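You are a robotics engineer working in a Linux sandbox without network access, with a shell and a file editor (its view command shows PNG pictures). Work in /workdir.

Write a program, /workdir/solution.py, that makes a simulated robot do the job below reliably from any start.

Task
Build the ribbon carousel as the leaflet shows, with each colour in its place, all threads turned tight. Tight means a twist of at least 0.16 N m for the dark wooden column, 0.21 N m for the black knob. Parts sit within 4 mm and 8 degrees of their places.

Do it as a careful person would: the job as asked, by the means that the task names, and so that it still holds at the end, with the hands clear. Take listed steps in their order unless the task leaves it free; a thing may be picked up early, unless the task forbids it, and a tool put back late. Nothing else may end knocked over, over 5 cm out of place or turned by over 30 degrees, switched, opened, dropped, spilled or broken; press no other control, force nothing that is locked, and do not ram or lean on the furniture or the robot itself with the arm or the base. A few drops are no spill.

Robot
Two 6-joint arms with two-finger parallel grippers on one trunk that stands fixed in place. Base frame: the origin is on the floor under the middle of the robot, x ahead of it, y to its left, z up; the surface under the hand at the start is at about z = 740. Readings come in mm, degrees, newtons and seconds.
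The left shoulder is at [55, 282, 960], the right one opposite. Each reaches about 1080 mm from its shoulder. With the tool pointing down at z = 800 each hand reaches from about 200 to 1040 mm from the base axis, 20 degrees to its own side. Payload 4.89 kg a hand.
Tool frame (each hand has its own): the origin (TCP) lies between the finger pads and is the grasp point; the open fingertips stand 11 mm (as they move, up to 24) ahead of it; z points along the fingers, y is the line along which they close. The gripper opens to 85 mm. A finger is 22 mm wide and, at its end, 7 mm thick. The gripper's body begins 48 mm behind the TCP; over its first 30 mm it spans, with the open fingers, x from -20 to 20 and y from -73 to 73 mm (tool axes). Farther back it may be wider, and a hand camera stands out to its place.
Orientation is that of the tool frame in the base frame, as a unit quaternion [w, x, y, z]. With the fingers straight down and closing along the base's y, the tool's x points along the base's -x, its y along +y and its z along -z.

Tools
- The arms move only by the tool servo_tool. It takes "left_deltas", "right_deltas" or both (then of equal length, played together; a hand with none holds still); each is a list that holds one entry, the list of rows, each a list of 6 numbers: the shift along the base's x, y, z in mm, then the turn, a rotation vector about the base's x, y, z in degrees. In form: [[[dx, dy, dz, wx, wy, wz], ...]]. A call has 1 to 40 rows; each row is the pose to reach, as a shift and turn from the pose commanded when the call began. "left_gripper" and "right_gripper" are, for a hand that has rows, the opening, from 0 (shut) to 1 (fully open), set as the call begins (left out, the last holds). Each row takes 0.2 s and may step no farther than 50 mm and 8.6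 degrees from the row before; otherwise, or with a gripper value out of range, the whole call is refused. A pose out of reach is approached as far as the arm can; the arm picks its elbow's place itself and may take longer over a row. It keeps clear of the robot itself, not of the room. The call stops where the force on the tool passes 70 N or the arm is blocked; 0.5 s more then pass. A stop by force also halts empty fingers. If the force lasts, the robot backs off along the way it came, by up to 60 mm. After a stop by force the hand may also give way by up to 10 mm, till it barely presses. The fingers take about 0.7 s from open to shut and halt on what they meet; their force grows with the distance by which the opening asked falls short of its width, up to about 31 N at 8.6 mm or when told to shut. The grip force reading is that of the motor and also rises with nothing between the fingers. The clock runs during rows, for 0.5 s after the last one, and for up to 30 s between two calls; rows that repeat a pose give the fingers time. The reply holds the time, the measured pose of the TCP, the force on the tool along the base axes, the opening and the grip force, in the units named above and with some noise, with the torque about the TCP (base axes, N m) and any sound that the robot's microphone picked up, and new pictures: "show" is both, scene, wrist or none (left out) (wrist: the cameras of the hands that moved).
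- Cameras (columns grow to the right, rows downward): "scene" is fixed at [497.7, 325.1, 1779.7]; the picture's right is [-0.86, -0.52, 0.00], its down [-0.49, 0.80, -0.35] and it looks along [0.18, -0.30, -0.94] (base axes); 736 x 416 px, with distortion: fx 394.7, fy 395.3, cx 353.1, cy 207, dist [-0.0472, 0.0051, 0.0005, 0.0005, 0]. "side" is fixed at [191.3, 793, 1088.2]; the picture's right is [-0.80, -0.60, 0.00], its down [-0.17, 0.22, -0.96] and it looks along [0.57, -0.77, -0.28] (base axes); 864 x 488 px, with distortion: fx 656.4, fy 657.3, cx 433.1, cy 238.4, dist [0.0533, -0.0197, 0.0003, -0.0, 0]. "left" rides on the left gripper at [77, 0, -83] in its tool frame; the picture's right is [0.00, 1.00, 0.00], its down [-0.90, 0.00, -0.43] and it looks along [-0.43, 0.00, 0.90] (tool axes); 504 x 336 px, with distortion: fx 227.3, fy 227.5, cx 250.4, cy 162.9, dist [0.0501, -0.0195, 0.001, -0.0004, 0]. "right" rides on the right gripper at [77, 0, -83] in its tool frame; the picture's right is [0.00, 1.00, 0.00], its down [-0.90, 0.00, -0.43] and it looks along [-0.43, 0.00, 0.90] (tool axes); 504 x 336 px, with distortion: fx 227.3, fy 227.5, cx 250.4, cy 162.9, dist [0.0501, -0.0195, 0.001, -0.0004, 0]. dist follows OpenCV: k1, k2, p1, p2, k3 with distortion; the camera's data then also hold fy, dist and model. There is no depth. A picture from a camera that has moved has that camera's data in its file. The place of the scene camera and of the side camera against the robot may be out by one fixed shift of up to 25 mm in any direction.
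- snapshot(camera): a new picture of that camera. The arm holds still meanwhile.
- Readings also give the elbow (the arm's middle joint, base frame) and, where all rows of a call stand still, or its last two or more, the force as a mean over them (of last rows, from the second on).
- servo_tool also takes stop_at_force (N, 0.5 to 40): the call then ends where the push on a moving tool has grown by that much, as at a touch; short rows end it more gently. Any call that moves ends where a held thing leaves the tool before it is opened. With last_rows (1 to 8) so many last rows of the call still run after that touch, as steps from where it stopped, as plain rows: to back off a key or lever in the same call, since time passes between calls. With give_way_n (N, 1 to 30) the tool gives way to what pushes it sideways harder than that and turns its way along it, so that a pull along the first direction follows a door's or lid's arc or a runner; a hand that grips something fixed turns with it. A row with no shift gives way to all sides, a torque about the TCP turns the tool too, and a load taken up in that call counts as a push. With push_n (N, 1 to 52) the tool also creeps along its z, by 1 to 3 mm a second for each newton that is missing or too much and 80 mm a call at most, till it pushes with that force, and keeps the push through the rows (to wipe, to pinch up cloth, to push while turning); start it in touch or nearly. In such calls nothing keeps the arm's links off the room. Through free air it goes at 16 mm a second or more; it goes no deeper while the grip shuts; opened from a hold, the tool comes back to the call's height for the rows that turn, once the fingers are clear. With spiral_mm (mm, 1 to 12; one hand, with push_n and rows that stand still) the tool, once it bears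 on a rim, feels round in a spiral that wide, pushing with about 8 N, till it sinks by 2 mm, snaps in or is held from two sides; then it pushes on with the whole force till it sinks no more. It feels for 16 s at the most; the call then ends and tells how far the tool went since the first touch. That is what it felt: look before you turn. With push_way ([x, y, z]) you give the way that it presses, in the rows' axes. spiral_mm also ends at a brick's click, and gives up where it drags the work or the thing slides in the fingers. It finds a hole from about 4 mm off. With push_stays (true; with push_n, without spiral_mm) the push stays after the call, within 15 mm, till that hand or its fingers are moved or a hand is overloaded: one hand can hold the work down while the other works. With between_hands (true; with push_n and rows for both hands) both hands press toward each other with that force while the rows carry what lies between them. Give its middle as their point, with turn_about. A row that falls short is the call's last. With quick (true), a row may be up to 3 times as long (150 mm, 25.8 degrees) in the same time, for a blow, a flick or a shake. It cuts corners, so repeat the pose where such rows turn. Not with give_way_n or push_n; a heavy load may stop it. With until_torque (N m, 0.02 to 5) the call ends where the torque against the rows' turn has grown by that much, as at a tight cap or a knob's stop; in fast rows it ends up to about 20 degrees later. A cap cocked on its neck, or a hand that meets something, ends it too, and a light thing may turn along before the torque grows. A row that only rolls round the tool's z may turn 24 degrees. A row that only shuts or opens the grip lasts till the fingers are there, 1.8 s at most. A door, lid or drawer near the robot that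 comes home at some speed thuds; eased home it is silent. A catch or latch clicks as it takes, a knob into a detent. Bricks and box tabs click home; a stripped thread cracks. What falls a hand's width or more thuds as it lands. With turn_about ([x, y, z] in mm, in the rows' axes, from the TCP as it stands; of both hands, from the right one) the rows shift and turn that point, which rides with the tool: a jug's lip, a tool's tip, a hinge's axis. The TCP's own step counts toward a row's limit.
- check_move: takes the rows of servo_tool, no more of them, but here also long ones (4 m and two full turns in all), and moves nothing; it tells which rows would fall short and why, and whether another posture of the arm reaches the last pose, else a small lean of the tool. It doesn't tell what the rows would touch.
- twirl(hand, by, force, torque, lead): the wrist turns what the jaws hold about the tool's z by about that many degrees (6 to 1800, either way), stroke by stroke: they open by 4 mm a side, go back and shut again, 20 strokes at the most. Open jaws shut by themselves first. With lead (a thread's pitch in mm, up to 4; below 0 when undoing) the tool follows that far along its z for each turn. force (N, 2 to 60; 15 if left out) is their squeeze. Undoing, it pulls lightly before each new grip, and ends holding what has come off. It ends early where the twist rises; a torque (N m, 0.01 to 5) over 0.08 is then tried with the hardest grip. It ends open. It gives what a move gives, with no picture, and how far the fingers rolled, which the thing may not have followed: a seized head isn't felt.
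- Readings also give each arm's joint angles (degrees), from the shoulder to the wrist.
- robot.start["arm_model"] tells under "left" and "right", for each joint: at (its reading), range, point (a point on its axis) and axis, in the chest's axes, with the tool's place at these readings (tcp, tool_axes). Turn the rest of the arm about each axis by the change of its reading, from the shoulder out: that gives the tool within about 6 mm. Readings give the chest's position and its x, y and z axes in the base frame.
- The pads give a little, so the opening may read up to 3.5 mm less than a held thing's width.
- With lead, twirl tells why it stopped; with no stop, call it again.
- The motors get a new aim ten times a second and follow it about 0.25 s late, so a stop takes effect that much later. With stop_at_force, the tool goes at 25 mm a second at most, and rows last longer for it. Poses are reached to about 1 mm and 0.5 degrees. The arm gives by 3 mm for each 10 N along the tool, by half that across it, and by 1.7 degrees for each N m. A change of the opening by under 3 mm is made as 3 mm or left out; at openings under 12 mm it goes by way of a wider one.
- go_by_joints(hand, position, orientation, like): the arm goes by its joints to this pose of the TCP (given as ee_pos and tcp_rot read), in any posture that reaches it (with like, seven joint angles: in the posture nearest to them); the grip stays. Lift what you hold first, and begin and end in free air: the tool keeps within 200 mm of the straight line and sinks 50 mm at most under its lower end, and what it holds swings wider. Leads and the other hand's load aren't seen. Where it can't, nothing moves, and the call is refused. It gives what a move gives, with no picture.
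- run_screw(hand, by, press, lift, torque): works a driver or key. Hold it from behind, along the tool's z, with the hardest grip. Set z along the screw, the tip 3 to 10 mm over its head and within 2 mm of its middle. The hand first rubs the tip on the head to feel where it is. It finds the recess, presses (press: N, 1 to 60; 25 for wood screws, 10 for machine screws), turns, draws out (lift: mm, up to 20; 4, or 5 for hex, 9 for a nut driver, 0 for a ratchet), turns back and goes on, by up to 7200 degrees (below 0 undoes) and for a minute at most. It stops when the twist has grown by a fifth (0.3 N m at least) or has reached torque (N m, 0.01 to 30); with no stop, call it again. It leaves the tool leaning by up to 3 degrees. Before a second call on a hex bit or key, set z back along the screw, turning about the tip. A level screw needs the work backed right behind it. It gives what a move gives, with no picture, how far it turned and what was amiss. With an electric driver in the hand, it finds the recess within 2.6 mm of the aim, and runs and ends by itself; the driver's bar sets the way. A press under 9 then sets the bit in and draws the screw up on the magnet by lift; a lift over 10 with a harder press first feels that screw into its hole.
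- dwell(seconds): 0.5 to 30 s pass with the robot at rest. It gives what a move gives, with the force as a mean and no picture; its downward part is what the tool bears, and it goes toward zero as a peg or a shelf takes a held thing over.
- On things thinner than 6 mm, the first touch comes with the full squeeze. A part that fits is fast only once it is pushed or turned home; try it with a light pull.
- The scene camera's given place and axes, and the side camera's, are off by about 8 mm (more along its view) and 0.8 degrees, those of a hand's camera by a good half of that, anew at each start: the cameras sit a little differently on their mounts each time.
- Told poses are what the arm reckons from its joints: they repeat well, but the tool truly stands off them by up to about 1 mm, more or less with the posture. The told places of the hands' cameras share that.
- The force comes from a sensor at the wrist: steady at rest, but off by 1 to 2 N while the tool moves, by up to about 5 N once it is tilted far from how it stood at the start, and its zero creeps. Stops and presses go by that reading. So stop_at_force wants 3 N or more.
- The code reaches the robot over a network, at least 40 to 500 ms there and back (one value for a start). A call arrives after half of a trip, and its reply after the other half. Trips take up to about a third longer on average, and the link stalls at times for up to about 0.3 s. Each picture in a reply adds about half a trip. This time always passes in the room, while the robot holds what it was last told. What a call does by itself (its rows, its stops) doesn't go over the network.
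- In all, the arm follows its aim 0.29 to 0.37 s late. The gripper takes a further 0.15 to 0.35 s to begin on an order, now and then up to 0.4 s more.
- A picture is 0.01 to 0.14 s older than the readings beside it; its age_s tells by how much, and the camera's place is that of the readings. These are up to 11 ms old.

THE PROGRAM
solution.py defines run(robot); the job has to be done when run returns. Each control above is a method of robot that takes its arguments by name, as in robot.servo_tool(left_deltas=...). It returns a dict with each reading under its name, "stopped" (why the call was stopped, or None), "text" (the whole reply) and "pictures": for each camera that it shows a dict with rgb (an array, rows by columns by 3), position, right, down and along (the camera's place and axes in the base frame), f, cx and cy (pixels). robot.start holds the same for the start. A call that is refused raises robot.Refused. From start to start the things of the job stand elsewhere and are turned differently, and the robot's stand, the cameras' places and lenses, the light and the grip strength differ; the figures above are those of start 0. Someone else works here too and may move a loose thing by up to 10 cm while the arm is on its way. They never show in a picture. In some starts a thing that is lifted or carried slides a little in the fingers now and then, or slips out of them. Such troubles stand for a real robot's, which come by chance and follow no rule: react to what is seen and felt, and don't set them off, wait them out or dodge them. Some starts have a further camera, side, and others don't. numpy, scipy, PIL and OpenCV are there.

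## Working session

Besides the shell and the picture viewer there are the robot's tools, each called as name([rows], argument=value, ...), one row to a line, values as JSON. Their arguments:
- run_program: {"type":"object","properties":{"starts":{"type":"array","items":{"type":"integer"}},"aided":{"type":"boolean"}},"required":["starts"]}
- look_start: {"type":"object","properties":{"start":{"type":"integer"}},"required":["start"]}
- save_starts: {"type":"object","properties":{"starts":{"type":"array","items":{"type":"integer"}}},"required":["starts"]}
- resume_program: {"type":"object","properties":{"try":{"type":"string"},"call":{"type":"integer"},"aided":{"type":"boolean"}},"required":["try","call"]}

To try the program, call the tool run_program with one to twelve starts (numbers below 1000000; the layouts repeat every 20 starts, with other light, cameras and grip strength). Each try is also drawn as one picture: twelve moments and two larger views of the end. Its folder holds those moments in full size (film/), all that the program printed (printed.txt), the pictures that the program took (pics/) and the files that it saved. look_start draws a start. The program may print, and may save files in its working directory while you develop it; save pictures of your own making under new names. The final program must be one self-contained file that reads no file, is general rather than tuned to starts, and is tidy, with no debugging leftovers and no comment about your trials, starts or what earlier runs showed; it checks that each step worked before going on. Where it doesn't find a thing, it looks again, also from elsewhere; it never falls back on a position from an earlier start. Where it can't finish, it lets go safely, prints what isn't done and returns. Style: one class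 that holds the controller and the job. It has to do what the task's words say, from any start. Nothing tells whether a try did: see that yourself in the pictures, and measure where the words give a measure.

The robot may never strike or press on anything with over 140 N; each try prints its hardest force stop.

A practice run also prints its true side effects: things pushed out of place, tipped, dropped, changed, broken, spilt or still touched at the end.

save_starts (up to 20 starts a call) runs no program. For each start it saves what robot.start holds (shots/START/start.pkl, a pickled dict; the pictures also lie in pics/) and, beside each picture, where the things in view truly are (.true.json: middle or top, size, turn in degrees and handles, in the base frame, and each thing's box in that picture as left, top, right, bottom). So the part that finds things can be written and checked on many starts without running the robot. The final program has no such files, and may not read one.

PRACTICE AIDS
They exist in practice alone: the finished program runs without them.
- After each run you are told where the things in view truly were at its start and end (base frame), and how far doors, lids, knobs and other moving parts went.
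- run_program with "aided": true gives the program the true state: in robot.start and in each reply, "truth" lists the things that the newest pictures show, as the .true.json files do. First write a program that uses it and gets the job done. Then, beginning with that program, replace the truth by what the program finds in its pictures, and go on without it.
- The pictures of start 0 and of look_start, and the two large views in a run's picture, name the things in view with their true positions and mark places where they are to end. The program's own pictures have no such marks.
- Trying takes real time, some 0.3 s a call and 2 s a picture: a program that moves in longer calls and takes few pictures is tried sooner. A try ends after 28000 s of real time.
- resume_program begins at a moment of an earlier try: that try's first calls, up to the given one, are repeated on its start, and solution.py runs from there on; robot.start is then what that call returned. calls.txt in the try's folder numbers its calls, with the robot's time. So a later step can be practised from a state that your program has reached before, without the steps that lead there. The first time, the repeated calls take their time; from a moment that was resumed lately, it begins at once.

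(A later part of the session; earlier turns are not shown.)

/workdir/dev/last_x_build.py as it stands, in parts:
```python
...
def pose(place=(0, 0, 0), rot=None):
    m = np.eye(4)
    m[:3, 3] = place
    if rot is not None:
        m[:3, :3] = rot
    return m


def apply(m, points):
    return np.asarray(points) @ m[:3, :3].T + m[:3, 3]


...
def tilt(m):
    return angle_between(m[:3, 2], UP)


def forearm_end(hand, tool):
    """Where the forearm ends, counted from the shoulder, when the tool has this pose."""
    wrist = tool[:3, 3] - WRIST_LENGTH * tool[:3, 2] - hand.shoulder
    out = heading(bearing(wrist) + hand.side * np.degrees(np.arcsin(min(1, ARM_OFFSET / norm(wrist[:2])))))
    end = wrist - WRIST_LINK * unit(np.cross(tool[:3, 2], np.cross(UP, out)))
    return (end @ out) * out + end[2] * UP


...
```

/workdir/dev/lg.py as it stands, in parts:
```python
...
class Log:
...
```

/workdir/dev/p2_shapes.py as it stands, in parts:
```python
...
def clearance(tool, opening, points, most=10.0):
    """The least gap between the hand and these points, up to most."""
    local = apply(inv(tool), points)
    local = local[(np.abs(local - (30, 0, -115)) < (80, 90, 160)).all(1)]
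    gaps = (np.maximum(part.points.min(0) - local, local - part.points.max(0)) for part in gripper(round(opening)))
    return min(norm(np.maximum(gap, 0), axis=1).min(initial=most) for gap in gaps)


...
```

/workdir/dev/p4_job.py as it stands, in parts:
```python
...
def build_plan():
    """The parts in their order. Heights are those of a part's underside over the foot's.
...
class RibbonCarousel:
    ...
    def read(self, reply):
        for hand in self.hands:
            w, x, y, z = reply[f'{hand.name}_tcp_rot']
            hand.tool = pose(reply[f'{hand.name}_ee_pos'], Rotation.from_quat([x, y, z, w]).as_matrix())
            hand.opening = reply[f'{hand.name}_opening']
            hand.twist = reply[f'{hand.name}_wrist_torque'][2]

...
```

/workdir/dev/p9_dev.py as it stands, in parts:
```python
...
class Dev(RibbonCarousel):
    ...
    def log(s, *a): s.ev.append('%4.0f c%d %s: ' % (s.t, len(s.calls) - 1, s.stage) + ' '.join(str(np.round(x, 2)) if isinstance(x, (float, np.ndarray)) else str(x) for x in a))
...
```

run_program(starts=[252,253,255,256,257,258,260,82,84,215,265,266], aided=true)

```text
start 252: the program ran to its end; ended at 624 s after 290 calls; force stops 0; side effects: none; picture: runs/035_start252/film.png
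truly, at the start (base frame, mm): carousel foot middle [615.0, 48.0, 758.0], turned -175.0 degrees; wooden spindle middle [522.0, -299.0, 807.0], turned -91.0 degrees; wooden spindle middle [597.0, -300.0, 807.0], turned -91.0 degrees; wooden spindle middle [672.0, -302.0, 807.0], turned -91.0 degrees; purple ribbon spool middle [584.0, 433.0, 767.0], turned -95.0 degrees; yellow ribbon spool middle [764.0, 510.0, 765.0], turned -123.0 degrees; red ribbon spool middle [607.0, 329.0, 761.0], turned 140.0 degrees; teal ribbon spool middle [544.0, 533.0, 760.0], turned 2.0 degrees; pink ribbon spool middle [652.0, 483.0, 756.0], turned -177.0 degrees; blue ribbon spool middle [655.0, 415.0, 761.0], turned -90.0 degrees; orange ribbon spool middle [730.0, 361.0, 760.0], turned 47.0 degrees; green ribbon spool middle [509.0, 335.0, 756.0], turned -86.0 degrees; three-armed cover middle [733.0, -178.0, 760.0], turned -91.0 degrees; dark wooden column middle [584.0, -220.0, 808.0], turned -91.0 degrees; black knob middle [567.0, -169.0, 758.0], turned 43.0 degrees; carousel parts board middle [644.0, -211.0, 751.0], turned -91.0 degrees
truly, at the end (base frame, mm): carousel foot middle [615.0, 48.0, 758.0], turned -175.0 degrees; wooden spindle middle [659.0, 79.0, 821.0], turned -87.0 degrees; wooden spindle middle [566.0, 71.0, 821.0], turned 173.0 degrees; wooden spindle middle [619.0, -6.0, 821.0], turned -87.0 degrees; purple ribbon spool middle [584.0, 433.0, 767.0], turned -95.0 degrees; yellow ribbon spool middle [764.0, 510.0, 765.0], turned -123.0 degrees; red ribbon spool middle [607.0, 329.0, 761.0], turned 140.0 degrees; teal ribbon spool middle [544.0, 533.0, 760.0], turned 2.0 degrees; pink ribbon spool middle [652.0, 483.0, 756.0], turned -177.0 degrees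; blue ribbon spool middle [566.0, 72.0, 791.0], turned -40.0 degrees; orange ribbon spool middle [730.0, 361.0, 760.0], turned 47.0 degrees; green ribbon spool middle [509.0, 335.0, 756.0], turned -86.0 degrees; three-armed cover middle [733.0, -178.0, 760.0], turned -91.0 degrees; dark wooden column middle [615.0, 48.0, 823.0], turned -87.0 degrees; black knob middle [567.0, -169.0, 758.0], turned 43.0 degrees; closet door middle [527.0, -616.0, 1056.0], slid to 880.0 (shut 0.0, open 880.0)
truly, parts that move: closet door slides from 0 (shut) to 880 (open) mm: 880 at the start, 880 to 880 on the way, 880 at the end
Trouble: the right spindle left the fingers.
RECOVERED ALL

start 253: the program ran to its end; ended at 696 s after 360 calls; force stops 0; side effects: none; picture: runs/035_start253/film.png
truly, at the start (base frame, mm): carousel foot middle [664.0, 100.0, 758.0], turned -174.0 degrees; wooden spindle middle [582.0, -271.0, 807.0], turned -95.0 degrees; wooden spindle middle [657.0, -278.0, 807.0], turned -95.0 degrees; wooden spindle middle [732.0, -285.0, 807.0], turned -95.0 degrees; purple ribbon spool middle [543.0, 487.0, 767.0], turned -81.0 degrees; yellow ribbon spool middle [786.0, 494.0, 765.0], turned 101.0 degrees; red ribbon spool middle [665.0, 329.0, 761.0], turned 95.0 degrees; teal ribbon spool middle [626.0, 536.0, 760.0], turned -10.0 degrees; pink ribbon spool middle [705.0, 497.0, 756.0], turned -90.0 degrees; blue ribbon spool middle [669.0, 410.0, 761.0], turned 141.0 degrees; orange ribbon spool middle [817.0, 362.0, 760.0], turned 180.0 degrees; green ribbon spool middle [535.0, 285.0, 755.0], turned 140.0 degrees; three-armed cover middle [802.0, -167.0, 760.0], turned -95.0 degrees; dark wooden column middle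 [650.0, -197.0, 808.0], turned -95.0 degrees; black knob middle [555.0, -95.0, 758.0], turned 144.0 degrees; carousel parts board middle [710.0, -193.0, 751.0], turned -95.0 degrees
truly, at the end (base frame, mm): carousel foot middle [664.0, 99.0, 758.0], turned -174.0 degrees; wooden spindle middle [708.0, 131.0, 821.0], turned 107.0 degrees; wooden spindle middle [670.0, 46.0, 821.0], turned -90.0 degrees; wooden spindle middle [615.0, 122.0, 821.0], turned -90.0 degrees; purple ribbon spool middle [543.0, 487.0, 767.0], turned -81.0 degrees; yellow ribbon spool middle [786.0, 494.0, 765.0], turned 101.0 degrees; red ribbon spool middle [665.0, 329.0, 761.0], turned 95.0 degrees; teal ribbon spool middle [626.0, 536.0, 760.0], turned -10.0 degrees; pink ribbon spool middle [705.0, 497.0, 756.0], turned -90.0 degrees; blue ribbon spool middle [615.0, 121.0, 791.0], turned 145.0 degrees; orange ribbon spool middle [817.0, 362.0, 760.0], turned 180.0 degrees; green ribbon spool middle [535.0, 285.0, 755.0], turned 140.0 degrees; three-armed cover middle [802.0, -167.0, 760.0], turned -95.0 degrees; dark wooden column middle [664.0, 99.0, 823.0], turned -90.0 degrees; black knob middle [555.0, -95.0, 758.0], turned 144.0 degrees; closet door middle [577.0, -616.0, 1056.0], slid to 880.0 (shut 0.0, open 880.0)
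truly, parts that move: closet door slides from 0 (shut) to 880 (open) mm: 880 at the start, 880 to 880 on the way, 880 at the end
Trouble: the left spindle left the fingers.
Trouble: the fingers did not get round the left spindle.
Trouble: the fingers did not get round the left spindle.
Trouble: the left spindle has moved.
RECOVERED ALL

start 255: the program ran to its end; ended at 539 s after 281 calls; force stops 0; side effects: none; picture: runs/035_start255/film.png
truly, at the start (base frame, mm): carousel foot middle [574.0, 104.0, 758.0], turned 53.0 degrees; wooden spindle middle [485.0, -305.0, 807.0], turned -90.0 degrees; wooden spindle middle [560.0, -305.0, 807.0], turned -90.0 degrees; wooden spindle middle [635.0, -305.0, 807.0], turned -90.0 degrees; purple ribbon spool middle [515.0, 407.0, 767.0], turned -80.0 degrees; yellow ribbon spool middle [715.0, 507.0, 765.0], turned -49.0 degrees; red ribbon spool middle [605.0, 333.0, 761.0], turned -90.0 degrees; teal ribbon spool middle [429.0, 317.0, 758.0], turned 71.0 degrees; pink ribbon spool middle [564.0, 503.0, 756.0], turned 82.0 degrees; blue ribbon spool middle [605.0, 415.0, 761.0], turned -90.0 degrees; orange ribbon spool middle [708.0, 383.0, 760.0], turned -169.0 degrees; green ribbon spool middle [500.0, 333.0, 756.0], turned -90.0 degrees; three-armed cover middle [694.0, -180.0, 760.0], turned -90.0 degrees; dark wooden column middle [545.0, -225.0, 808.0], turned -90.0 degrees; black knob middle [717.0, -270.0, 758.0], turned 5.0 degrees; ribbon spool board middle [605.0, 415.0, 743.0], turned -90.0 degrees
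truly, at the end (base frame, mm): carousel foot middle [574.0, 104.0, 758.0], turned 53.0 degrees; wooden spindle middle [623.0, 125.0, 821.0], turned -95.0 degrees; wooden spindle middle [531.0, 136.0, 821.0], turned -86.0 degrees; wooden spindle middle [567.0, 50.0, 821.0], turned -68.0 degrees; purple ribbon spool middle [515.0, 407.0, 767.0], turned -80.0 degrees; yellow ribbon spool middle [715.0, 507.0, 765.0], turned -49.0 degrees; red ribbon spool middle [605.0, 333.0, 761.0], turned -90.0 degrees; teal ribbon spool middle [429.0, 317.0, 758.0], turned 71.0 degrees; pink ribbon spool middle [564.0, 503.0, 756.0], turned 82.0 degrees; blue ribbon spool middle [624.0, 124.0, 791.0], turned -95.0 degrees; orange ribbon spool middle [708.0, 383.0, 760.0], turned -169.0 degrees; green ribbon spool middle [500.0, 333.0, 756.0], turned -90.0 degrees; three-armed cover middle [694.0, -180.0, 760.0], turned -90.0 degrees; dark wooden column middle [574.0, 104.0, 823.0], turned -97.0 degrees; black knob middle [717.0, -270.0, 758.0], turned 5.0 degrees; closet door middle [477.0, -616.0, 1056.0], slid to 880.0 (shut 0.0, open 880.0)
truly, parts that move: closet door slides from 0 (shut) to 880 (open) mm: 880 at the start, 880 to 880 on the way, 880 at the end
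Trouble: the left spindle left the fingers.
RECOVERED ALL

start 256: the program ran to its end; ended at 650 s after 309 calls; force stops 0; side effects: none; picture: runs/035_start256/film.png
truly, at the start (base frame, mm): carousel foot middle [773.0, -17.0, 758.0], turned -155.0 degrees; wooden spindle middle [664.0, -394.0, 807.0], turned -85.0 degrees; wooden spindle middle [739.0, -387.0, 807.0], turned -85.0 degrees; wooden spindle middle [814.0, -380.0, 807.0], turned -85.0 degrees; purple ribbon spool middle [582.0, 204.0, 766.0], turned -114.0 degrees; yellow ribbon spool middle [827.0, 404.0, 765.0], turned -175.0 degrees; red ribbon spool middle [755.0, 233.0, 761.0], turned -90.0 degrees; teal ribbon spool middle [582.0, 381.0, 759.0], turned 94.0 degrees; pink ribbon spool middle [697.0, 308.0, 756.0], turned -83.0 degrees; blue ribbon spool middle [823.0, 309.0, 761.0], turned 86.0 degrees; orange ribbon spool middle [848.0, 229.0, 760.0], turned 36.0 degrees; green ribbon spool middle [682.0, 183.0, 755.0], turned 14.0 degrees; three-armed cover middle [861.0, -251.0, 760.0], turned -85.0 degrees; dark wooden column middle [717.0, -309.0, 808.0], turned -85.0 degrees; black knob middle [757.0, -181.0, 758.0], turned -131.0 degrees; carousel parts board middle [775.0, -294.0, 751.0], turned -85.0 degrees
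truly, at the end (base frame, mm): carousel foot middle [773.0, -17.0, 758.0], turned -155.0 degrees; wooden spindle middle [804.0, 27.0, 821.0], turned -9.0 degrees; wooden spindle middle [795.0, -66.0, 821.0], turned -82.0 degrees; wooden spindle middle [719.0, -12.0, 821.0], turned -90.0 degrees; purple ribbon spool middle [582.0, 204.0, 766.0], turned -114.0 degrees; yellow ribbon spool middle [827.0, 404.0, 765.0], turned -175.0 degrees; red ribbon spool middle [755.0, 233.0, 761.0], turned -90.0 degrees; teal ribbon spool middle [582.0, 381.0, 759.0], turned 94.0 degrees; pink ribbon spool middle [697.0, 308.0, 756.0], turned -83.0 degrees; blue ribbon spool middle [719.0, -11.0, 791.0], turned 79.0 degrees; orange ribbon spool middle [848.0, 229.0, 760.0], turned 36.0 degrees; green ribbon spool middle [682.0, 183.0, 755.0], turned 14.0 degrees; three-armed cover middle [861.0, -251.0, 760.0], turned -85.0 degrees; dark wooden column middle [773.0, -17.0, 823.0], turned -91.0 degrees; black knob middle [757.0, -181.0, 758.0], turned -131.0 degrees; closet door middle [627.0, -716.0, 1056.0], slid to 880.0 (shut 0.0, open 880.0)
truly, parts that move: closet door slides from 0 (shut) to 880 (open) mm: 880 at the start, 880 to 880 on the way, 880 at the end
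Trouble: the left spindle left the fingers.
RECOVERED ALL

start 257: the program ran to its end; ended at 563 s after 294 calls; force stops 0; side effects: none; picture: runs/035_start257/film.png
truly, at the start (base frame, mm): carousel foot middle [598.0, 76.0, 758.0], turned 59.0 degrees; wooden spindle middle [548.0, -348.0, 807.0], turned -85.0 degrees; wooden spindle middle [623.0, -341.0, 807.0], turned -85.0 degrees; wooden spindle middle [697.0, -335.0, 807.0], turned -85.0 degrees; purple ribbon spool middle [569.0, 384.0, 767.0], turned 145.0 degrees; yellow ribbon spool middle [723.0, 460.0, 765.0], turned 58.0 degrees; red ribbon spool middle [623.0, 275.0, 761.0], turned -69.0 degrees; teal ribbon spool middle [567.0, 461.0, 760.0], turned 2.0 degrees; pink ribbon spool middle [646.0, 444.0, 756.0], turned -178.0 degrees; blue ribbon spool middle [665.0, 357.0, 761.0], turned -92.0 degrees; orange ribbon spool middle [768.0, 306.0, 760.0], turned 71.0 degrees; green ribbon spool middle [487.0, 259.0, 754.0], turned -118.0 degrees; three-armed cover middle [745.0, -206.0, 760.0], turned -85.0 degrees; dark wooden column middle [601.0, -263.0, 808.0], turned -85.0 degrees; black knob middle [508.0, -141.0, 758.0], turned -22.0 degrees; carousel parts board middle [660.0, -248.0, 751.0], turned -85.0 degrees
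truly, at the end (base frame, mm): carousel foot middle [598.0, 76.0, 758.0], turned 59.0 degrees; wooden spindle middle [645.0, 103.0, 821.0], turned 77.0 degrees; wooden spindle middle [598.0, 22.0, 821.0], turned -86.0 degrees; wooden spindle middle [552.0, 104.0, 821.0], turned -86.0 degrees; purple ribbon spool middle [569.0, 384.0, 767.0], turned 145.0 degrees; yellow ribbon spool middle [723.0, 460.0, 765.0], turned 58.0 degrees; red ribbon spool middle [623.0, 275.0, 761.0], turned -69.0 degrees; teal ribbon spool middle [567.0, 461.0, 760.0], turned 2.0 degrees; pink ribbon spool middle [646.0, 444.0, 756.0], turned -178.0 degrees; blue ribbon spool middle [645.0, 103.0, 791.0], turned -92.0 degrees; orange ribbon spool middle [768.0, 306.0, 760.0], turned 71.0 degrees; green ribbon spool middle [487.0, 259.0, 754.0], turned -118.0 degrees; three-armed cover middle [745.0, -206.0, 760.0], turned -85.0 degrees; dark wooden column middle [598.0, 76.0, 823.0], turned -86.0 degrees; black knob middle [508.0, -141.0, 758.0], turned -22.0 degrees; closet door middle [527.0, -666.0, 1056.0], slid to 880.0 (shut 0.0, open 880.0)
truly, parts that move: closet door slides from 0 (shut) to 880 (open) mm: 880 at the start, 880 to 880 on the way, 880 at the end
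Trouble: the right spindle left the fingers.
RECOVERED ALL

start 258: the program ran to its end; ended at 707 s after 316 calls; force stops 0; side effects: none; picture: runs/035_start258/film.png
truly, at the start (base frame, mm): carousel foot middle [699.0, 93.0, 758.0], turned -110.0 degrees; wooden spindle middle [539.0, -298.0, 807.0], turned -93.0 degrees; wooden spindle middle [614.0, -301.0, 807.0], turned -93.0 degrees; wooden spindle middle [688.0, -305.0, 807.0], turned -93.0 degrees; purple ribbon spool middle [539.0, 460.0, 767.0], turned 2.0 degrees; yellow ribbon spool middle [711.0, 489.0, 765.0], turned 87.0 degrees; red ribbon spool middle [723.0, 325.0, 761.0], turned 3.0 degrees; teal ribbon spool middle [555.0, 526.0, 760.0], turned -92.0 degrees; pink ribbon spool middle [625.0, 527.0, 756.0], turned -160.0 degrees; blue ribbon spool middle [638.0, 420.0, 761.0], turned 69.0 degrees; orange ribbon spool middle [753.0, 416.0, 760.0], turned 136.0 degrees; green ribbon spool middle [565.0, 286.0, 755.0], turned 69.0 degrees; three-armed cover middle [753.0, -183.0, 760.0], turned -93.0 degrees; dark wooden column middle [603.0, -221.0, 808.0], turned -93.0 degrees; black knob middle [489.0, -343.0, 752.0], turned 124.0 degrees; carousel parts board middle [663.0, -214.0, 751.0], turned -93.0 degrees
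truly, at the end (base frame, mm): carousel foot middle [699.0, 93.0, 758.0], turned -110.0 degrees; wooden spindle middle [690.0, 146.0, 821.0], turned 164.0 degrees; wooden spindle middle [658.0, 58.0, 821.0], turned -99.0 degrees; wooden spindle middle [750.0, 74.0, 821.0], turned -99.0 degrees; purple ribbon spool middle [539.0, 460.0, 767.0], turned 2.0 degrees; yellow ribbon spool middle [711.0, 489.0, 765.0], turned 87.0 degrees; red ribbon spool middle [723.0, 325.0, 761.0], turned 3.0 degrees; teal ribbon spool middle [555.0, 526.0, 760.0], turned -92.0 degrees; pink ribbon spool middle [625.0, 527.0, 756.0], turned -160.0 degrees; blue ribbon spool middle [659.0, 58.0, 791.0], turned 82.0 degrees; orange ribbon spool middle [753.0, 416.0, 760.0], turned 136.0 degrees; green ribbon spool middle [565.0, 286.0, 755.0], turned 69.0 degrees; three-armed cover middle [753.0, -183.0, 760.0], turned -93.0 degrees; dark wooden column middle [699.0, 93.0, 823.0], turned -98.0 degrees; black knob middle [489.0, -343.0, 752.0], turned 124.0 degrees; closet door middle [527.0, -616.0, 1056.0], slid to 880.0 (shut 0.0, open 880.0)
truly, parts that move: closet door slides from 0 (shut) to 880 (open) mm: 880 at the start, 880 to 880 on the way, 880 at the end
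Trouble: the left spindle left the fingers.
RECOVERED ALL

start 260: the program ran to its end; ended at 749 s after 364 calls; force stops 0; side effects: none; picture: runs/035_start260/film.png
truly, at the start (base frame, mm): carousel foot middle [711.0, 71.0, 758.0], turned -91.0 degrees; wooden spindle middle [579.0, -282.0, 807.0], turned -100.0 degrees; wooden spindle middle [653.0, -294.0, 807.0], turned -100.0 degrees; wooden spindle middle [727.0, -307.0, 807.0], turned -100.0 degrees; purple ribbon spool middle [637.0, 382.0, 767.0], turned -96.0 degrees; yellow ribbon spool middle [665.0, 467.0, 765.0], turned -40.0 degrees; red ribbon spool middle [705.0, 283.0, 761.0], turned -90.0 degrees; teal ribbon spool middle [529.0, 375.0, 758.0], turned -135.0 degrees; pink ribbon spool middle [780.0, 290.0, 756.0], turned -53.0 degrees; blue ribbon spool middle [742.0, 451.0, 761.0], turned -8.0 degrees; orange ribbon spool middle [810.0, 365.0, 760.0], turned -90.0 degrees; green ribbon spool middle [586.0, 232.0, 755.0], turned -35.0 degrees; three-armed cover middle [806.0, -193.0, 760.0], turned -100.0 degrees; dark wooden column middle [652.0, -213.0, 808.0], turned -100.0 degrees; black knob middle [578.0, -398.0, 752.0], turned 91.0 degrees; carousel parts board middle [712.0, -213.0, 751.0], turned -100.0 degrees
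truly, at the end (base frame, mm): carousel foot middle [711.0, 71.0, 758.0], turned -91.0 degrees; wooden spindle middle [683.0, 25.0, 821.0], turned 120.0 degrees; wooden spindle middle [765.0, 70.0, 821.0], turned -101.0 degrees; wooden spindle middle [685.0, 119.0, 821.0], turned -114.0 degrees; purple ribbon spool middle [637.0, 382.0, 767.0], turned -96.0 degrees; yellow ribbon spool middle [665.0, 467.0, 765.0], turned -40.0 degrees; red ribbon spool middle [705.0, 283.0, 761.0], turned -90.0 degrees; teal ribbon spool middle [529.0, 375.0, 758.0], turned -135.0 degrees; pink ribbon spool middle [780.0, 290.0, 756.0], turned -53.0 degrees; blue ribbon spool middle [683.0, 25.0, 791.0], turned 11.0 degrees; orange ribbon spool middle [810.0, 365.0, 760.0], turned -90.0 degrees; green ribbon spool middle [586.0, 232.0, 755.0], turned -35.0 degrees; three-armed cover middle [806.0, -193.0, 760.0], turned -100.0 degrees; dark wooden column middle [711.0, 71.0, 823.0], turned -101.0 degrees; black knob middle [578.0, -398.0, 752.0], turned 91.0 degrees; closet door middle [577.0, -666.0, 1056.0], slid to 880.0 (shut 0.0, open 880.0)
truly, parts that move: closet door slides from 0 (shut) to 880 (open) mm: 880 at the start, 880 to 880 on the way, 880 at the end
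Trouble: the right spindle left the fingers.
Trouble: something is in the way to the right spindle.
Trouble: something is in the way to the right spindle.
Trouble: the blue spool has moved.
RECOVERED ALL

start 82: the program ran to its end; ended at 551 s after 289 calls; force stops 0; side effects: none; picture: runs/035_start82/film.png
truly, at the start (base frame, mm): carousel foot middle [663.0, -1.0, 758.0], turned 87.0 degrees; wooden spindle middle [542.0, -350.0, 807.0], turned -94.0 degrees; wooden spindle middle [617.0, -355.0, 807.0], turned -94.0 degrees; wooden spindle middle [692.0, -361.0, 807.0], turned -94.0 degrees; purple ribbon spool middle [564.0, 313.0, 767.0], turned 28.0 degrees; yellow ribbon spool middle [738.0, 278.0, 765.0], turned 75.0 degrees; red ribbon spool middle [644.0, 297.0, 761.0], turned -28.0 degrees; teal ribbon spool middle [481.0, 412.0, 758.0], turned 117.0 degrees; pink ribbon spool middle [629.0, 462.0, 756.0], turned -80.0 degrees; blue ribbon spool middle [655.0, 365.0, 761.0], turned -90.0 degrees; orange ribbon spool middle [760.0, 365.0, 760.0], turned -90.0 degrees; green ribbon spool middle [539.0, 235.0, 755.0], turned -177.0 degrees; three-armed cover middle [759.0, -240.0, 760.0], turned -94.0 degrees; dark wooden column middle [608.0, -274.0, 808.0], turned -94.0 degrees; black knob middle [655.0, -284.0, 758.0], turned 142.0 degrees; carousel parts board middle [668.0, -269.0, 751.0], turned -94.0 degrees
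truly, at the end (base frame, mm): carousel foot middle [663.0, -1.0, 758.0], turned 87.0 degrees; wooden spindle middle [693.0, 44.0, 821.0], turned -83.0 degrees; wooden spindle middle [687.0, -50.0, 821.0], turned -114.0 degrees; wooden spindle middle [609.0, 2.0, 821.0], turned -98.0 degrees; purple ribbon spool middle [564.0, 313.0, 767.0], turned 28.0 degrees; yellow ribbon spool middle [738.0, 278.0, 765.0], turned 75.0 degrees; red ribbon spool middle [644.0, 297.0, 761.0], turned -28.0 degrees; teal ribbon spool middle [481.0, 412.0, 758.0], turned 117.0 degrees; pink ribbon spool middle [629.0, 462.0, 756.0], turned -80.0 degrees; blue ribbon spool middle [693.0, 43.0, 791.0], turned -108.0 degrees; orange ribbon spool middle [760.0, 365.0, 760.0], turned -90.0 degrees; green ribbon spool middle [539.0, 235.0, 755.0], turned -177.0 degrees; three-armed cover middle [759.0, -240.0, 760.0], turned -94.0 degrees; dark wooden column middle [663.0, -1.0, 823.0], turned -97.0 degrees; black knob middle [655.0, -284.0, 758.0], turned 142.0 degrees; closet door middle [527.0, -666.0, 1056.0], slid to 880.0 (shut 0.0, open 880.0)
truly, parts that move: closet door slides from 0 (shut) to 880 (open) mm: 880 at the start, 880 to 880 on the way, 880 at the end
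RECOVERED ALL

start 84: the program ran to its end; ended at 607 s after 255 calls; force stops 0; side effects: none; picture: runs/035_start84/film.png
truly, at the start (base frame, mm): carousel foot middle [651.0, 14.0, 758.0], turned 34.0 degrees; wooden spindle middle [587.0, -342.0, 807.0], turned -91.0 degrees; wooden spindle middle [662.0, -343.0, 807.0], turned -91.0 degrees; wooden spindle middle [737.0, -344.0, 807.0], turned -91.0 degrees; purple ribbon spool middle [623.0, 272.0, 767.0], turned -22.0 degrees; yellow ribbon spool middle [807.0, 422.0, 765.0], turned -13.0 degrees; red ribbon spool middle [701.0, 289.0, 761.0], turned -88.0 degrees; teal ribbon spool middle [574.0, 481.0, 760.0], turned 72.0 degrees; pink ribbon spool middle [657.0, 462.0, 756.0], turned 137.0 degrees; blue ribbon spool middle [698.0, 371.0, 761.0], turned -88.0 degrees; orange ribbon spool middle [769.0, 349.0, 760.0], turned -179.0 degrees; green ribbon spool middle [529.0, 312.0, 755.0], turned 98.0 degrees; three-armed cover middle [798.0, -220.0, 760.0], turned -91.0 degrees; dark wooden column middle [649.0, -262.0, 808.0], turned -91.0 degrees; black knob middle [798.0, -321.0, 758.0], turned 129.0 degrees; ribbon spool board middle [698.0, 371.0, 743.0], turned -88.0 degrees
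truly, at the end (base frame, mm): carousel foot middle [651.0, 14.0, 758.0], turned 34.0 degrees; wooden spindle middle [704.0, 18.0, 821.0], turned -86.0 degrees; wooden spindle middle [621.0, 59.0, 821.0], turned -98.0 degrees; wooden spindle middle [627.0, -34.0, 821.0], turned -65.0 degrees; purple ribbon spool middle [623.0, 272.0, 767.0], turned -22.0 degrees; yellow ribbon spool middle [807.0, 422.0, 765.0], turned -13.0 degrees; red ribbon spool middle [701.0, 289.0, 761.0], turned -88.0 degrees; teal ribbon spool middle [574.0, 481.0, 760.0], turned 72.0 degrees; pink ribbon spool middle [657.0, 462.0, 756.0], turned 137.0 degrees; blue ribbon spool middle [704.0, 18.0, 791.0], turned -75.0 degrees; orange ribbon spool middle [769.0, 349.0, 760.0], turned -179.0 degrees; green ribbon spool middle [529.0, 312.0, 755.0], turned 98.0 degrees; three-armed cover middle [798.0, -220.0, 760.0], turned -91.0 degrees; dark wooden column middle [651.0, 14.0, 823.0], turned -87.0 degrees; black knob middle [798.0, -321.0, 758.0], turned 129.0 degrees; closet door middle [577.0, -666.0, 1056.0], slid to 880.0 (shut 0.0, open 880.0)
truly, parts that move: closet door slides from 0 (shut) to 880 (open) mm: 880 at the start, 880 to 880 on the way, 880 at the end
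RECOVERED ALL

start 215: the program ran to its end; ended at 553 s after 264 calls; force stops 0; side effects: none; picture: runs/035_start215/film.png
truly, at the start (base frame, mm): carousel foot middle [574.0, 104.0, 758.0], turned 53.0 degrees; wooden spindle middle [485.0, -305.0, 807.0], turned -90.0 degrees; wooden spindle middle [560.0, -305.0, 807.0], turned -90.0 degrees; wooden spindle middle [635.0, -305.0, 807.0], turned -90.0 degrees; purple ribbon spool middle [515.0, 407.0, 767.0], turned -80.0 degrees; yellow ribbon spool middle [715.0, 507.0, 765.0], turned -49.0 degrees; red ribbon spool middle [605.0, 333.0, 761.0], turned -90.0 degrees; teal ribbon spool middle [429.0, 317.0, 758.0], turned 71.0 degrees; pink ribbon spool middle [564.0, 503.0, 756.0], turned 82.0 degrees; blue ribbon spool middle [605.0, 415.0, 761.0], turned -90.0 degrees; orange ribbon spool middle [708.0, 383.0, 760.0], turned -169.0 degrees; green ribbon spool middle [500.0, 333.0, 756.0], turned -90.0 degrees; three-armed cover middle [694.0, -180.0, 760.0], turned -90.0 degrees; dark wooden column middle [545.0, -225.0, 808.0], turned -90.0 degrees; black knob middle [717.0, -270.0, 758.0], turned 5.0 degrees; ribbon spool board middle [605.0, 415.0, 743.0], turned -90.0 degrees
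truly, at the end (base frame, mm): carousel foot middle [574.0, 104.0, 758.0], turned 53.0 degrees; wooden spindle middle [623.0, 125.0, 821.0], turned -96.0 degrees; wooden spindle middle [567.0, 50.0, 821.0], turned -97.0 degrees; wooden spindle middle [530.0, 136.0, 821.0], turned -97.0 degrees; purple ribbon spool middle [515.0, 407.0, 767.0], turned -80.0 degrees; yellow ribbon spool middle [715.0, 507.0, 765.0], turned -49.0 degrees; red ribbon spool middle [605.0, 333.0, 761.0], turned -90.0 degrees; teal ribbon spool middle [429.0, 317.0, 758.0], turned 71.0 degrees; pink ribbon spool middle [564.0, 503.0, 756.0], turned 82.0 degrees; blue ribbon spool middle [623.0, 125.0, 791.0], turned -97.0 degrees; orange ribbon spool middle [708.0, 383.0, 760.0], turned -169.0 degrees; green ribbon spool middle [500.0, 333.0, 756.0], turned -90.0 degrees; three-armed cover middle [694.0, -180.0, 760.0], turned -90.0 degrees; dark wooden column middle [574.0, 104.0, 823.0], turned -97.0 degrees; black knob middle [717.0, -270.0, 758.0], turned 5.0 degrees; closet door middle [477.0, -616.0, 1056.0], slid to 880.0 (shut 0.0, open 880.0)
truly, parts that move: closet door slides from 0 (shut) to 880 (open) mm: 880 at the start, 880 to 880 on the way, 880 at the end
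RECOVERED ALL

start 265: the program ran to its end; ended at 654 s after 282 calls; force stops 0; side effects: none; picture: runs/035_start265/film.png
truly, at the start (base frame, mm): carousel foot middle [651.0, 91.0, 758.0], turned -59.0 degrees; wooden spindle middle [539.0, -307.0, 807.0], turned -84.0 degrees; wooden spindle middle [613.0, -299.0, 807.0], turned -84.0 degrees; wooden spindle middle [688.0, -291.0, 807.0], turned -84.0 degrees; purple ribbon spool middle [533.0, 350.0, 767.0], turned 94.0 degrees; yellow ribbon spool middle [766.0, 500.0, 765.0], turned -84.0 degrees; red ribbon spool middle [679.0, 325.0, 761.0], turned -84.0 degrees; teal ribbon spool middle [500.0, 493.0, 760.0], turned -173.0 degrees; pink ribbon spool middle [628.0, 429.0, 756.0], turned -83.0 degrees; blue ribbon spool middle [707.0, 420.0, 761.0], turned 106.0 degrees; orange ribbon spool middle [747.0, 356.0, 760.0], turned 104.0 degrees; green ribbon spool middle [609.0, 322.0, 756.0], turned 142.0 degrees; three-armed cover middle [734.0, -161.0, 760.0], turned -84.0 degrees; dark wooden column middle [590.0, -221.0, 808.0], turned -84.0 degrees; black knob middle [529.0, -226.0, 758.0], turned 147.0 degrees; carousel parts board middle [649.0, -205.0, 751.0], turned -84.0 degrees
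truly, at the end (base frame, mm): carousel foot middle [651.0, 91.0, 758.0], turned -59.0 degrees; wooden spindle middle [539.0, -307.0, 807.0], turned -84.0 degrees; wooden spindle middle [713.0, 56.0, 765.0], turned 152.0 degrees; wooden spindle middle [696.0, 118.0, 821.0], turned -71.0 degrees; purple ribbon spool middle [533.0, 350.0, 767.0], turned 94.0 degrees; yellow ribbon spool middle [766.0, 500.0, 765.0], turned -84.0 degrees; red ribbon spool middle [679.0, 325.0, 761.0], turned -84.0 degrees; teal ribbon spool middle [500.0, 493.0, 760.0], turned -173.0 degrees; pink ribbon spool middle [628.0, 429.0, 756.0], turned -83.0 degrees; blue ribbon spool middle [707.0, 420.0, 761.0], turned 106.0 degrees; orange ribbon spool middle [747.0, 356.0, 760.0], turned 104.0 degrees; green ribbon spool middle [609.0, 322.0, 756.0], turned 142.0 degrees; three-armed cover middle [734.0, -161.0, 760.0], turned -84.0 degrees; dark wooden column middle [651.0, 91.0, 823.0], turned -38.0 degrees; black knob middle [529.0, -226.0, 758.0], turned 147.0 degrees; closet door middle [527.0, -616.0, 1056.0], slid to 880.0 (shut 0.0, open 880.0)
truly, parts that move: closet door slides from 0 (shut) to 880 (open) mm: 880 at the start, 880 to 880 on the way, 880 at the end
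Trouble: the dark wooden column left the fingers.
Trouble: the left spindle left the fingers.
Trouble: something is in the way to the left spindle.
Trouble: something is in the way to the left spindle.
Trouble: something is in the way to the left spindle.
Trouble: something is in the way to the left spindle.
Trouble: something is in the way to the left spindle.
Trouble: something is in the way to the left spindle.
Trouble: something is in the way to the left spindle.
Not done: left spindle, right spindle, blue spool, red spool, purple spool, orange spool, teal spool, yellow spool, green spool, pink spool, cover, black knob.

start 266: the program ran to its end; ended at 597 s after 301 calls; force stops 0; side effects: none; picture: runs/035_start266/film.png
truly, at the start (base frame, mm): carousel foot middle [791.0, -35.0, 758.0], turned -1.0 degrees; wooden spindle middle [622.0, -423.0, 807.0], turned -101.0 degrees; wooden spindle middle [695.0, -437.0, 807.0], turned -101.0 degrees; wooden spindle middle [769.0, -452.0, 807.0], turned -101.0 degrees; purple ribbon spool middle [926.0, 334.0, 766.0], turned -82.0 degrees; yellow ribbon spool middle [831.0, 325.0, 765.0], turned 14.0 degrees; red ribbon spool middle [711.0, 203.0, 761.0], turned 87.0 degrees; teal ribbon spool middle [683.0, 397.0, 759.0], turned 180.0 degrees; pink ribbon spool middle [755.0, 347.0, 756.0], turned -90.0 degrees; blue ribbon spool middle [755.0, 265.0, 761.0], turned -90.0 degrees; orange ribbon spool middle [840.0, 243.0, 760.0], turned 54.0 degrees; green ribbon spool middle [592.0, 136.0, 755.0], turned 70.0 degrees; three-armed cover middle [851.0, -340.0, 760.0], turned -101.0 degrees; dark wooden column middle [696.0, -356.0, 808.0], turned -101.0 degrees; black knob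 middle [717.0, -230.0, 758.0], turned 177.0 degrees; carousel parts board middle [757.0, -358.0, 751.0], turned -101.0 degrees
truly, at the end (base frame, mm): carousel foot middle [791.0, -35.0, 758.0], turned -1.0 degrees; wooden spindle middle [837.0, -63.0, 821.0], turned -146.0 degrees; wooden spindle middle [792.0, 19.0, 821.0], turned -102.0 degrees; wooden spindle middle [744.0, -62.0, 821.0], turned -101.0 degrees; purple ribbon spool middle [926.0, 334.0, 766.0], turned -82.0 degrees; yellow ribbon spool middle [831.0, 325.0, 765.0], turned 14.0 degrees; red ribbon spool middle [711.0, 203.0, 761.0], turned 87.0 degrees; teal ribbon spool middle [683.0, 397.0, 759.0], turned 180.0 degrees; pink ribbon spool middle [755.0, 347.0, 756.0], turned -90.0 degrees; blue ribbon spool middle [837.0, -63.0, 791.0], turned -106.0 degrees; orange ribbon spool middle [840.0, 243.0, 760.0], turned 54.0 degrees; green ribbon spool middle [592.0, 136.0, 755.0], turned 70.0 degrees; three-armed cover middle [851.0, -340.0, 760.0], turned -101.0 degrees; dark wooden column middle [791.0, -35.0, 823.0], turned -102.0 degrees; black knob middle [717.0, -230.0, 758.0], turned 177.0 degrees; ribbon carousel leaflet middle [1101.0, -142.0, 873.0], turned -101.0 degrees
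Trouble: the right spindle left the fingers.
RECOVERED ALL
```

```bash
cd /workdir && cp dev/sol_033.py solution.py; cd runs; for s in 252 253 255 256 257 258 260 82 84 215 265 266; do echo -n "$s: "; grep -E "spindle: (tap|lower)" 035_start$s/events.txt | sed -E 's/.*spindle: //; s/ tilt.*//; s/lower //; s/off \[ *[-0-9.]+ +[-0-9.]+ +//; s/ *\]//' | tr '\n' ' '; echo; done; for s in 265 260 253; do echo == $s; awk '/DROP/{f=1} f' 035_start$s/events.txt | grep -vE "tip |begin|confirm" | cut -c1-175 | head -22; done
```

```text
252: tap -0.14 True  0. tap -1.14 True  0. tap -0.69 True  -0.14 
253: tap -0.17 True  0.1 tap -0.13 True  -0.05 tap -0.11 True  0. 
255: tap -0.54 True spiral -0.8 tap -0.54 True  0. tap -16.43 True  -0.1 
256: tap 0.38 True spiral -0.8 tap 0.13 True  -0.15 tap -0.44 True  -0.1 
257: tap -0.21 True  -0. tap 0.11 True  -0.1 tap -0.04 True  -0. 
258: tap -0.47 True  -0.2 tap -0.45 True  -0.06 tap 0.0 True spiral 0.1 
260: tap -0.09 True  -0.31 tap 0.41 True spiral -0.8 tap -0.19 True  0.23 
82: tap 0.1 True  -0.1 tap -0.24 True  0. tap -0.59 True  -0.1 
84: tap -0.01 True spiral -0.5 tap -0.27 True spiral -0.6 tap -0.65 True  -0.1 
215: tap -0.07 True  0. tap -0.42 True  0. tap -14.4 True  0.2 
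265: tap 0.02 True spiral -0.8 
266: tap 0.42 True  -0.2 tap 0.93 True  0.1 tap -0.36 True  0.03 
== 265
 448 c198 left spindle: DROP 0.78 [663.49   5.34 887.2 ] foot [650.18  91.36]
 449 c199 left spindle: NOTE heard thud
 451 c200 left spindle: TROUBLE the left spindle left the fingers
 468 c210 left spindle: take yaw/lean 61.82 [-48.5   25.98   0.  ] pitch 35.0 open 19 at [684.62   2.72 764.82] tilt 90.02
 480 c213 left spindle: NOTE travel touched [675.8 -22.6 872. ] [673.15 -18.69 807.34]
 480 c213 left spindle: TROUBLE something is in the way to the left spindle
 496 c221 left spindle: take yaw/lean -118.1 [ 48.72 -26.01   0.  ] pitch 35.0 open 19 at [742.31 110.51 765.13] tilt 90.23
 508 c224 left spindle: NOTE travel touched [675.7 -22.6 873.5] [673.32 -18.72 807.03]
 508 c224 left spindle: TROUBLE something is in the way to the left spindle
 524 c232 left spindle: take yaw/lean -118.14 [ 48.5  -25.94   0.  ] pitch 35.0 open 19 at [742.53 110.39 764.48] tilt 90.0
 536 c235 left spindle: NOTE travel touched [675.3 -22.  872.3] [673.53 -18.62 806.99]
 536 c235 left spindle: TROUBLE something is in the way to the left spindle
 552 c243 left spindle: take yaw/lean -118.07 [ 48.72 -25.98   0.  ] pitch 35.0 open 19 at [742.33 110.39 765.01] tilt 90.21
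 564 c246 left spindle: NOTE travel touched [677.1 -22.7 873.4] [673.4  -18.86 806.94]
 564 c246 left spindle: TROUBLE something is in the way to the left spindle
 578 c254 left spindle: take yaw/lean -118.08 [ 48.66 -25.96   0.  ] pitch 35.0 open 19 at [742.33 110.34 764.84] tilt 90.15
 590 c257 left spindle: NOTE travel touched [677.1 -22.7 874.1] [673.41 -18.87 806.93]
 590 c257 left spindle: TROUBLE something is in the way to the left spindle
 606 c265 left spindle: take yaw/lean -118.11 [ 48.48 -25.9    0.  ] pitch 35.0 open 19 at [742.16 110.56 765.11] tilt 89.96
 618 c268 left spindle: NOTE travel touched [676.3 -22.5 872.9] [673.18 -18.54 807.6 ]
 618 c268 left spindle: TROUBLE something is in the way to the left spindle
 635 c276 left spindle: take yaw/lean -118.18 [ 48.54 -26.     0.  ] pitch 35.0 open 19 at [742.6  110.37 764.08] tilt 90.07
== 260
 500 c247 right spindle: DROP 0.82 [709.25  11.07 887.14] foot [711.92  70.19]
 501 c248 right spindle: NOTE heard thud
 504 c249 right spindle: TROUBLE the right spindle left the fingers
 520 c259 right spindle: take yaw/lean 84.31 [-3.3   0.33  0.  ] pitch 90.0 open 26 at [725.91  28.2  769.67] tilt 93.32
 526 c261 right spindle: NOTE travel touched [732.6  91.2 887.5] [732.17  91.01 813.09]
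 526 c261 right spindle: TROUBLE something is in the way to the right spindle
 538 c268 right spindle: take yaw/lean 84.34 [-3.11  0.31  0.  ] pitch 90.0 open 26 at [725.96  28.22 769.2 ] tilt 93.13
 546 c270 right spindle: NOTE travel touched [734.8 115.1 843.4] [734.59 115.17 811.49]
 546 c270 right spindle: TROUBLE something is in the way to the right spindle
 558 c277 right spindle: take yaw/lean 84.36 [22.09 -2.18  0.  ] pitch 115.0 open 19 at [726.22  28.29 768.26] tilt 92.81
 598 c291 right spindle: set_down [ 651.04 -409.61  748.72] [ 1.  0. -0.]
 608 c298 right spindle: take yaw/lean -0.33 [ 0.21 35.23  0.  ] pitch 55.0 open 26 at [ 650.29 -406.99  745.14] tilt 90.23
 650 c315 right spindle: tap -0.19
 658 c318 right spindle: lower True  off [ 0.7  -0.09  0.23] tilt 0.23 yaw -0.78
 675 c328 blue spool: take yaw/lean -0.0 [ 0. -0.  0.] pitch 0.0 open 64 at [741.69 450.23 746.69] tilt 0.0
 684 c331 blue spool: TROUBLE the blue spool has moved
 698 c340 blue spool: take yaw/lean -15.0 [ 0. -0.  0.] pitch 0.0 open 64 at [702.69 418.32 746.59] tilt 0.0
 741 c359 blue spool: lower True  off [ 0.13 -0.09 -1.52] tilt 0.22 yaw 13.78
== 253
 352 c184 left spindle: DROP 0.63 [650.84 -36.93 890.74] foot [663.92  97.92]
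 355 c185 left spindle: NOTE heard thud
 356 c186 left spindle: TROUBLE the left spindle left the fingers
 403 c210 left spindle: take yaw/lean 90.48 [27.84  0.23  0.  ] pitch 115.0 open 26 at [912.3  -72.77 744.02] tilt 87.16
 419 c217 left spindle: TROUBLE the fingers did not get round the left spindle
 429 c224 left spindle: take yaw/lean 89.62 [26.21 -0.17  0.  ] pitch 115.0 open 26 at [911.61 -72.15 743.99] tilt 88.79
 445 c231 left spindle: TROUBLE the fingers did not get round the left spindle
 456 c238 left spindle: take yaw/lean -90.58 [26.   -0.26  0.  ] pitch 115.0 open 26 at [910.15 -71.86 747.06] tilt 89.0
 496 c253 left spindle: set_down [ 594.97 -331.73  744.08] [-0.5  -0.87 -0.  ]
 506 c260 left spindle: take yaw/lean -120.01 [-0.22  0.13  0.  ] pitch 90.0 open 26 at [ 594.46 -331.72  744.88] tilt 89.74
 517 c263 left spindle: TROUBLE the left spindle has moved
 538 c276 left spindle: take yaw/lean 71.1 [-51.64  17.68   0.  ] pitch 35.0 open 26 at [ 542.7  -509.86  744.63] tilt 89.58
 580 c294 left spindle: tap -0.13
 586 c297 left spindle: lower True  off [ 0.6   0.13 -0.05] tilt 0.17 yaw -38.43
 599 c306 right spindle: take yaw/lean -0.0 [ 0. -0.  0.] pitch 0.0 open 26 at [ 731.15 -286.16  746.58] tilt 0.0
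 631 c323 right spindle: tap -0.11
 637 c326 right spindle: lower True  off [-0.2   0.33  0.  ] tilt 0.42 yaw 6.19
 653 c336 blue spool: take yaw/lean -0.0 [ 0. -0.  0.] pitch 0.0 open 64 at [667.84 409.03 746.89] tilt 0.0
 689 c355 blue spool: lower True  off [ 0.56  0.14 -2.08] tilt 0.24 yaw 5.73
```

```bash
cd /workdir/dev && cat > r8.py <<'EOF'
from lg import *
exec(open('p4_job.py').read())
for run,c in (('035_start265',213),('035_start265',224),('035_start260',261),('035_start260',270)):
    L=Log(run); st,names,r=L.calls[c]
    print(run,c,r['stopped'],r['right_force'],r['right_wrist_torque'],r['right_joint angles'],r['right_elbow'])
    e=[e for e in L.views if e['call']<=c][-1]
    w,x,y,z=r['right_tcp_rot']; tool=pose(r['right_ee_pos'],Rotation.from_quat([x,y,z,w]).as_matrix())
    parts={p.name:p for p in build_plan()}
    for n,at in e['poses'].items():
        if at is None or n=='foot' or n==e['stage']: continue
        pts=apply(at,parts[n].skin); g=clearance(tool,r['right_opening'],pts,40)
        if g<40:
            loc=apply(inv(tool),pts); print('   near',n,round(g,1), loc[np.argmin(norm(loc-(0,0,-30),axis=1))].round())
    hand=Record(side=-1,shoulder=np.array([60,-420,960.]))
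    print('   wrist',(tool[:3,3]-242*tool[:3,2]).round(),'forearm end',(forearm_end(hand,tool)+hand.shoulder).round(), 'x',tool[:3,0].round(2),'z',tool[:3,2].round(2))
EOF
python r8.py; ls ../runs/035_start265/film | head -20
```

```text
035_start265 213 stopped in row 5 (right hand): the arm was blocked (forearm on something outside); the commanded pose is now the measured one [1.8, 1.4, 0.1] [-0.13, 0.2, 0.13] [9.5, 40.9, 0.0, 109.0, 191.8, 49.8, 143.2] [333.1, -366.8, 1281.2]
   wrist [ 580. -197. 1009.] forearm end [ 529. -341.  942.] x [0.26 0.51 0.82] z [ 0.4   0.72 -0.57]
035_start265 224 stopped in row 5 (right hand): the arm was blocked (forearm on something outside); the commanded pose is now the measured one [1.5, 2.0, -0.1] [-0.15, 0.17, 0.09] [9.4, 41.0, 0.0, 109.1, 192.5, 49.3, 142.8] [334.1, -368.0, 1281.0]
   wrist [ 579. -198. 1009.] forearm end [ 529. -342.  942.] x [0.24 0.5  0.83] z [ 0.4   0.73 -0.56]
035_start260 261 stopped in row 3 (right hand): the force on the tool changed by as much as was asked; the commanded pose now lies on the row's line, as far along as the tool got [0.1, -0.3, 1.0] [0.02, 0.05, -0.01] [28.9, 57.0, 0.0, 41.6, 96.7, 92.8, -55.3] [369.0, -240.8, 1191.0]
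   near dark wooden column 0.0 [20. 17.  4.]
   near back spindle 7.6 [ 15. -31.   7.]
   near left spindle 21.0 [-20.  45.   5.]
   wrist [ 734.  106. 1129.] forearm end [ 711.  -59. 1132.] x [-0.1  -0.99  0.06] z [-0.01 -0.06 -1.  ]
035_start260 270 stopped in row 5 (right hand): the force on the tool changed by as much as was asked; the commanded pose now lies on the row's line, as far along as the tool got [-0.1, -0.1, 0.9] [-0.01, 0.0, 0.01] [30.2, 62.1, 0.0, 38.2, 98.2, 92.6, -54.0] [380.9, -224.9, 1158.9]
   near dark wooden column 15.9 [ 35.  13. -19.]
   near back spindle 19.7 [ 40. -32. -26.]
   near left spindle 0.0 [  3.  44. -28.]
   wrist [ 737.  129. 1085.] forearm end [ 718.  -36. 1089.] x [-0.1  -0.99  0.06] z [-0.01 -0.06 -1.  ]
00_0s.png
01_31s.png
02_61s.png
03_83s.png
04_141s.png
05_177s.png
06_226s.png
07_286s.png
08_355s.png
09_434s.png
10_536s.png
11_654s.png
```

```bash
cd /workdir/dev && cat > r9.py <<'EOF'
from lg import *
exec(open('p4_job.py').read())
import glob
res=[]; parts={p.name:p for p in build_plan()}; n=0
for d in sorted(glob.glob('/workdir/runs/0[123][0-9]_start*/log.pkl')):
    run=d.split('/')[-2]
    if int(run[:3])<15 or run[:3] in('023','026','027','028','029','030'): continue
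    try: L=Log(run)
    except Exception: continue
    for i,(st,names,r) in enumerate(L.calls):
        if not('close_on' in names[:3] and 'take' in names or 'back_out' in names[:3] and names[1]=='stay') or st not in parts: continue
        e=[e for e in L.views if e['call']<=i][-1]; h=e['hand']; side=1 if h=='left' else -1
        w,x,y,z=r[h+'_tcp_rot']; tool=pose(r[h+'_ee_pos'],Rotation.from_quat([x,y,z,w]).as_matrix())
        if tool[2,3]>950: continue
        hand=Record(side=side,shoulder=np.array([60,420*side,960.]))
        J=np.linspace(hand.shoulder+forearm_end(hand,tool),tool[:3,3]-242*tool[:3,2],3)
        g=min((KDTree(apply(at,parts[k].skin)).query(J)[0].min(),k) for k,at in e['poses'].items() if at is not None and k!='foot' and k!=st and k in parts) if len([1 for k,at in e['poses'].items() if at is not None])>2 else (999,'')
        n+=1
        if g[0]<112: res.append((round(g[0]),run,i,st,g[1],round(tilt(tool))))
print(n); [print(*r) for r in sorted(res)[:14]]
EOF
python r9.py
```

```text
3859
29 020_start217 97 dark wooden column left spindle 126
68 034_start259 213 left spindle right spindle 125
83 017_start127 184 left spindle right spindle 130
85 021_start233 363 blue spool back spindle 125
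88 020_start217 249 left spindle right spindle 145
97 020_start219 224 left spindle right spindle 140
105 017_start136 303 red spool teal spool 125
106 020_start215 220 left spindle right spindle 135
111 021_start232 96 dark wooden column back spindle 125
111 035_start253 283 left spindle right spindle 125
```

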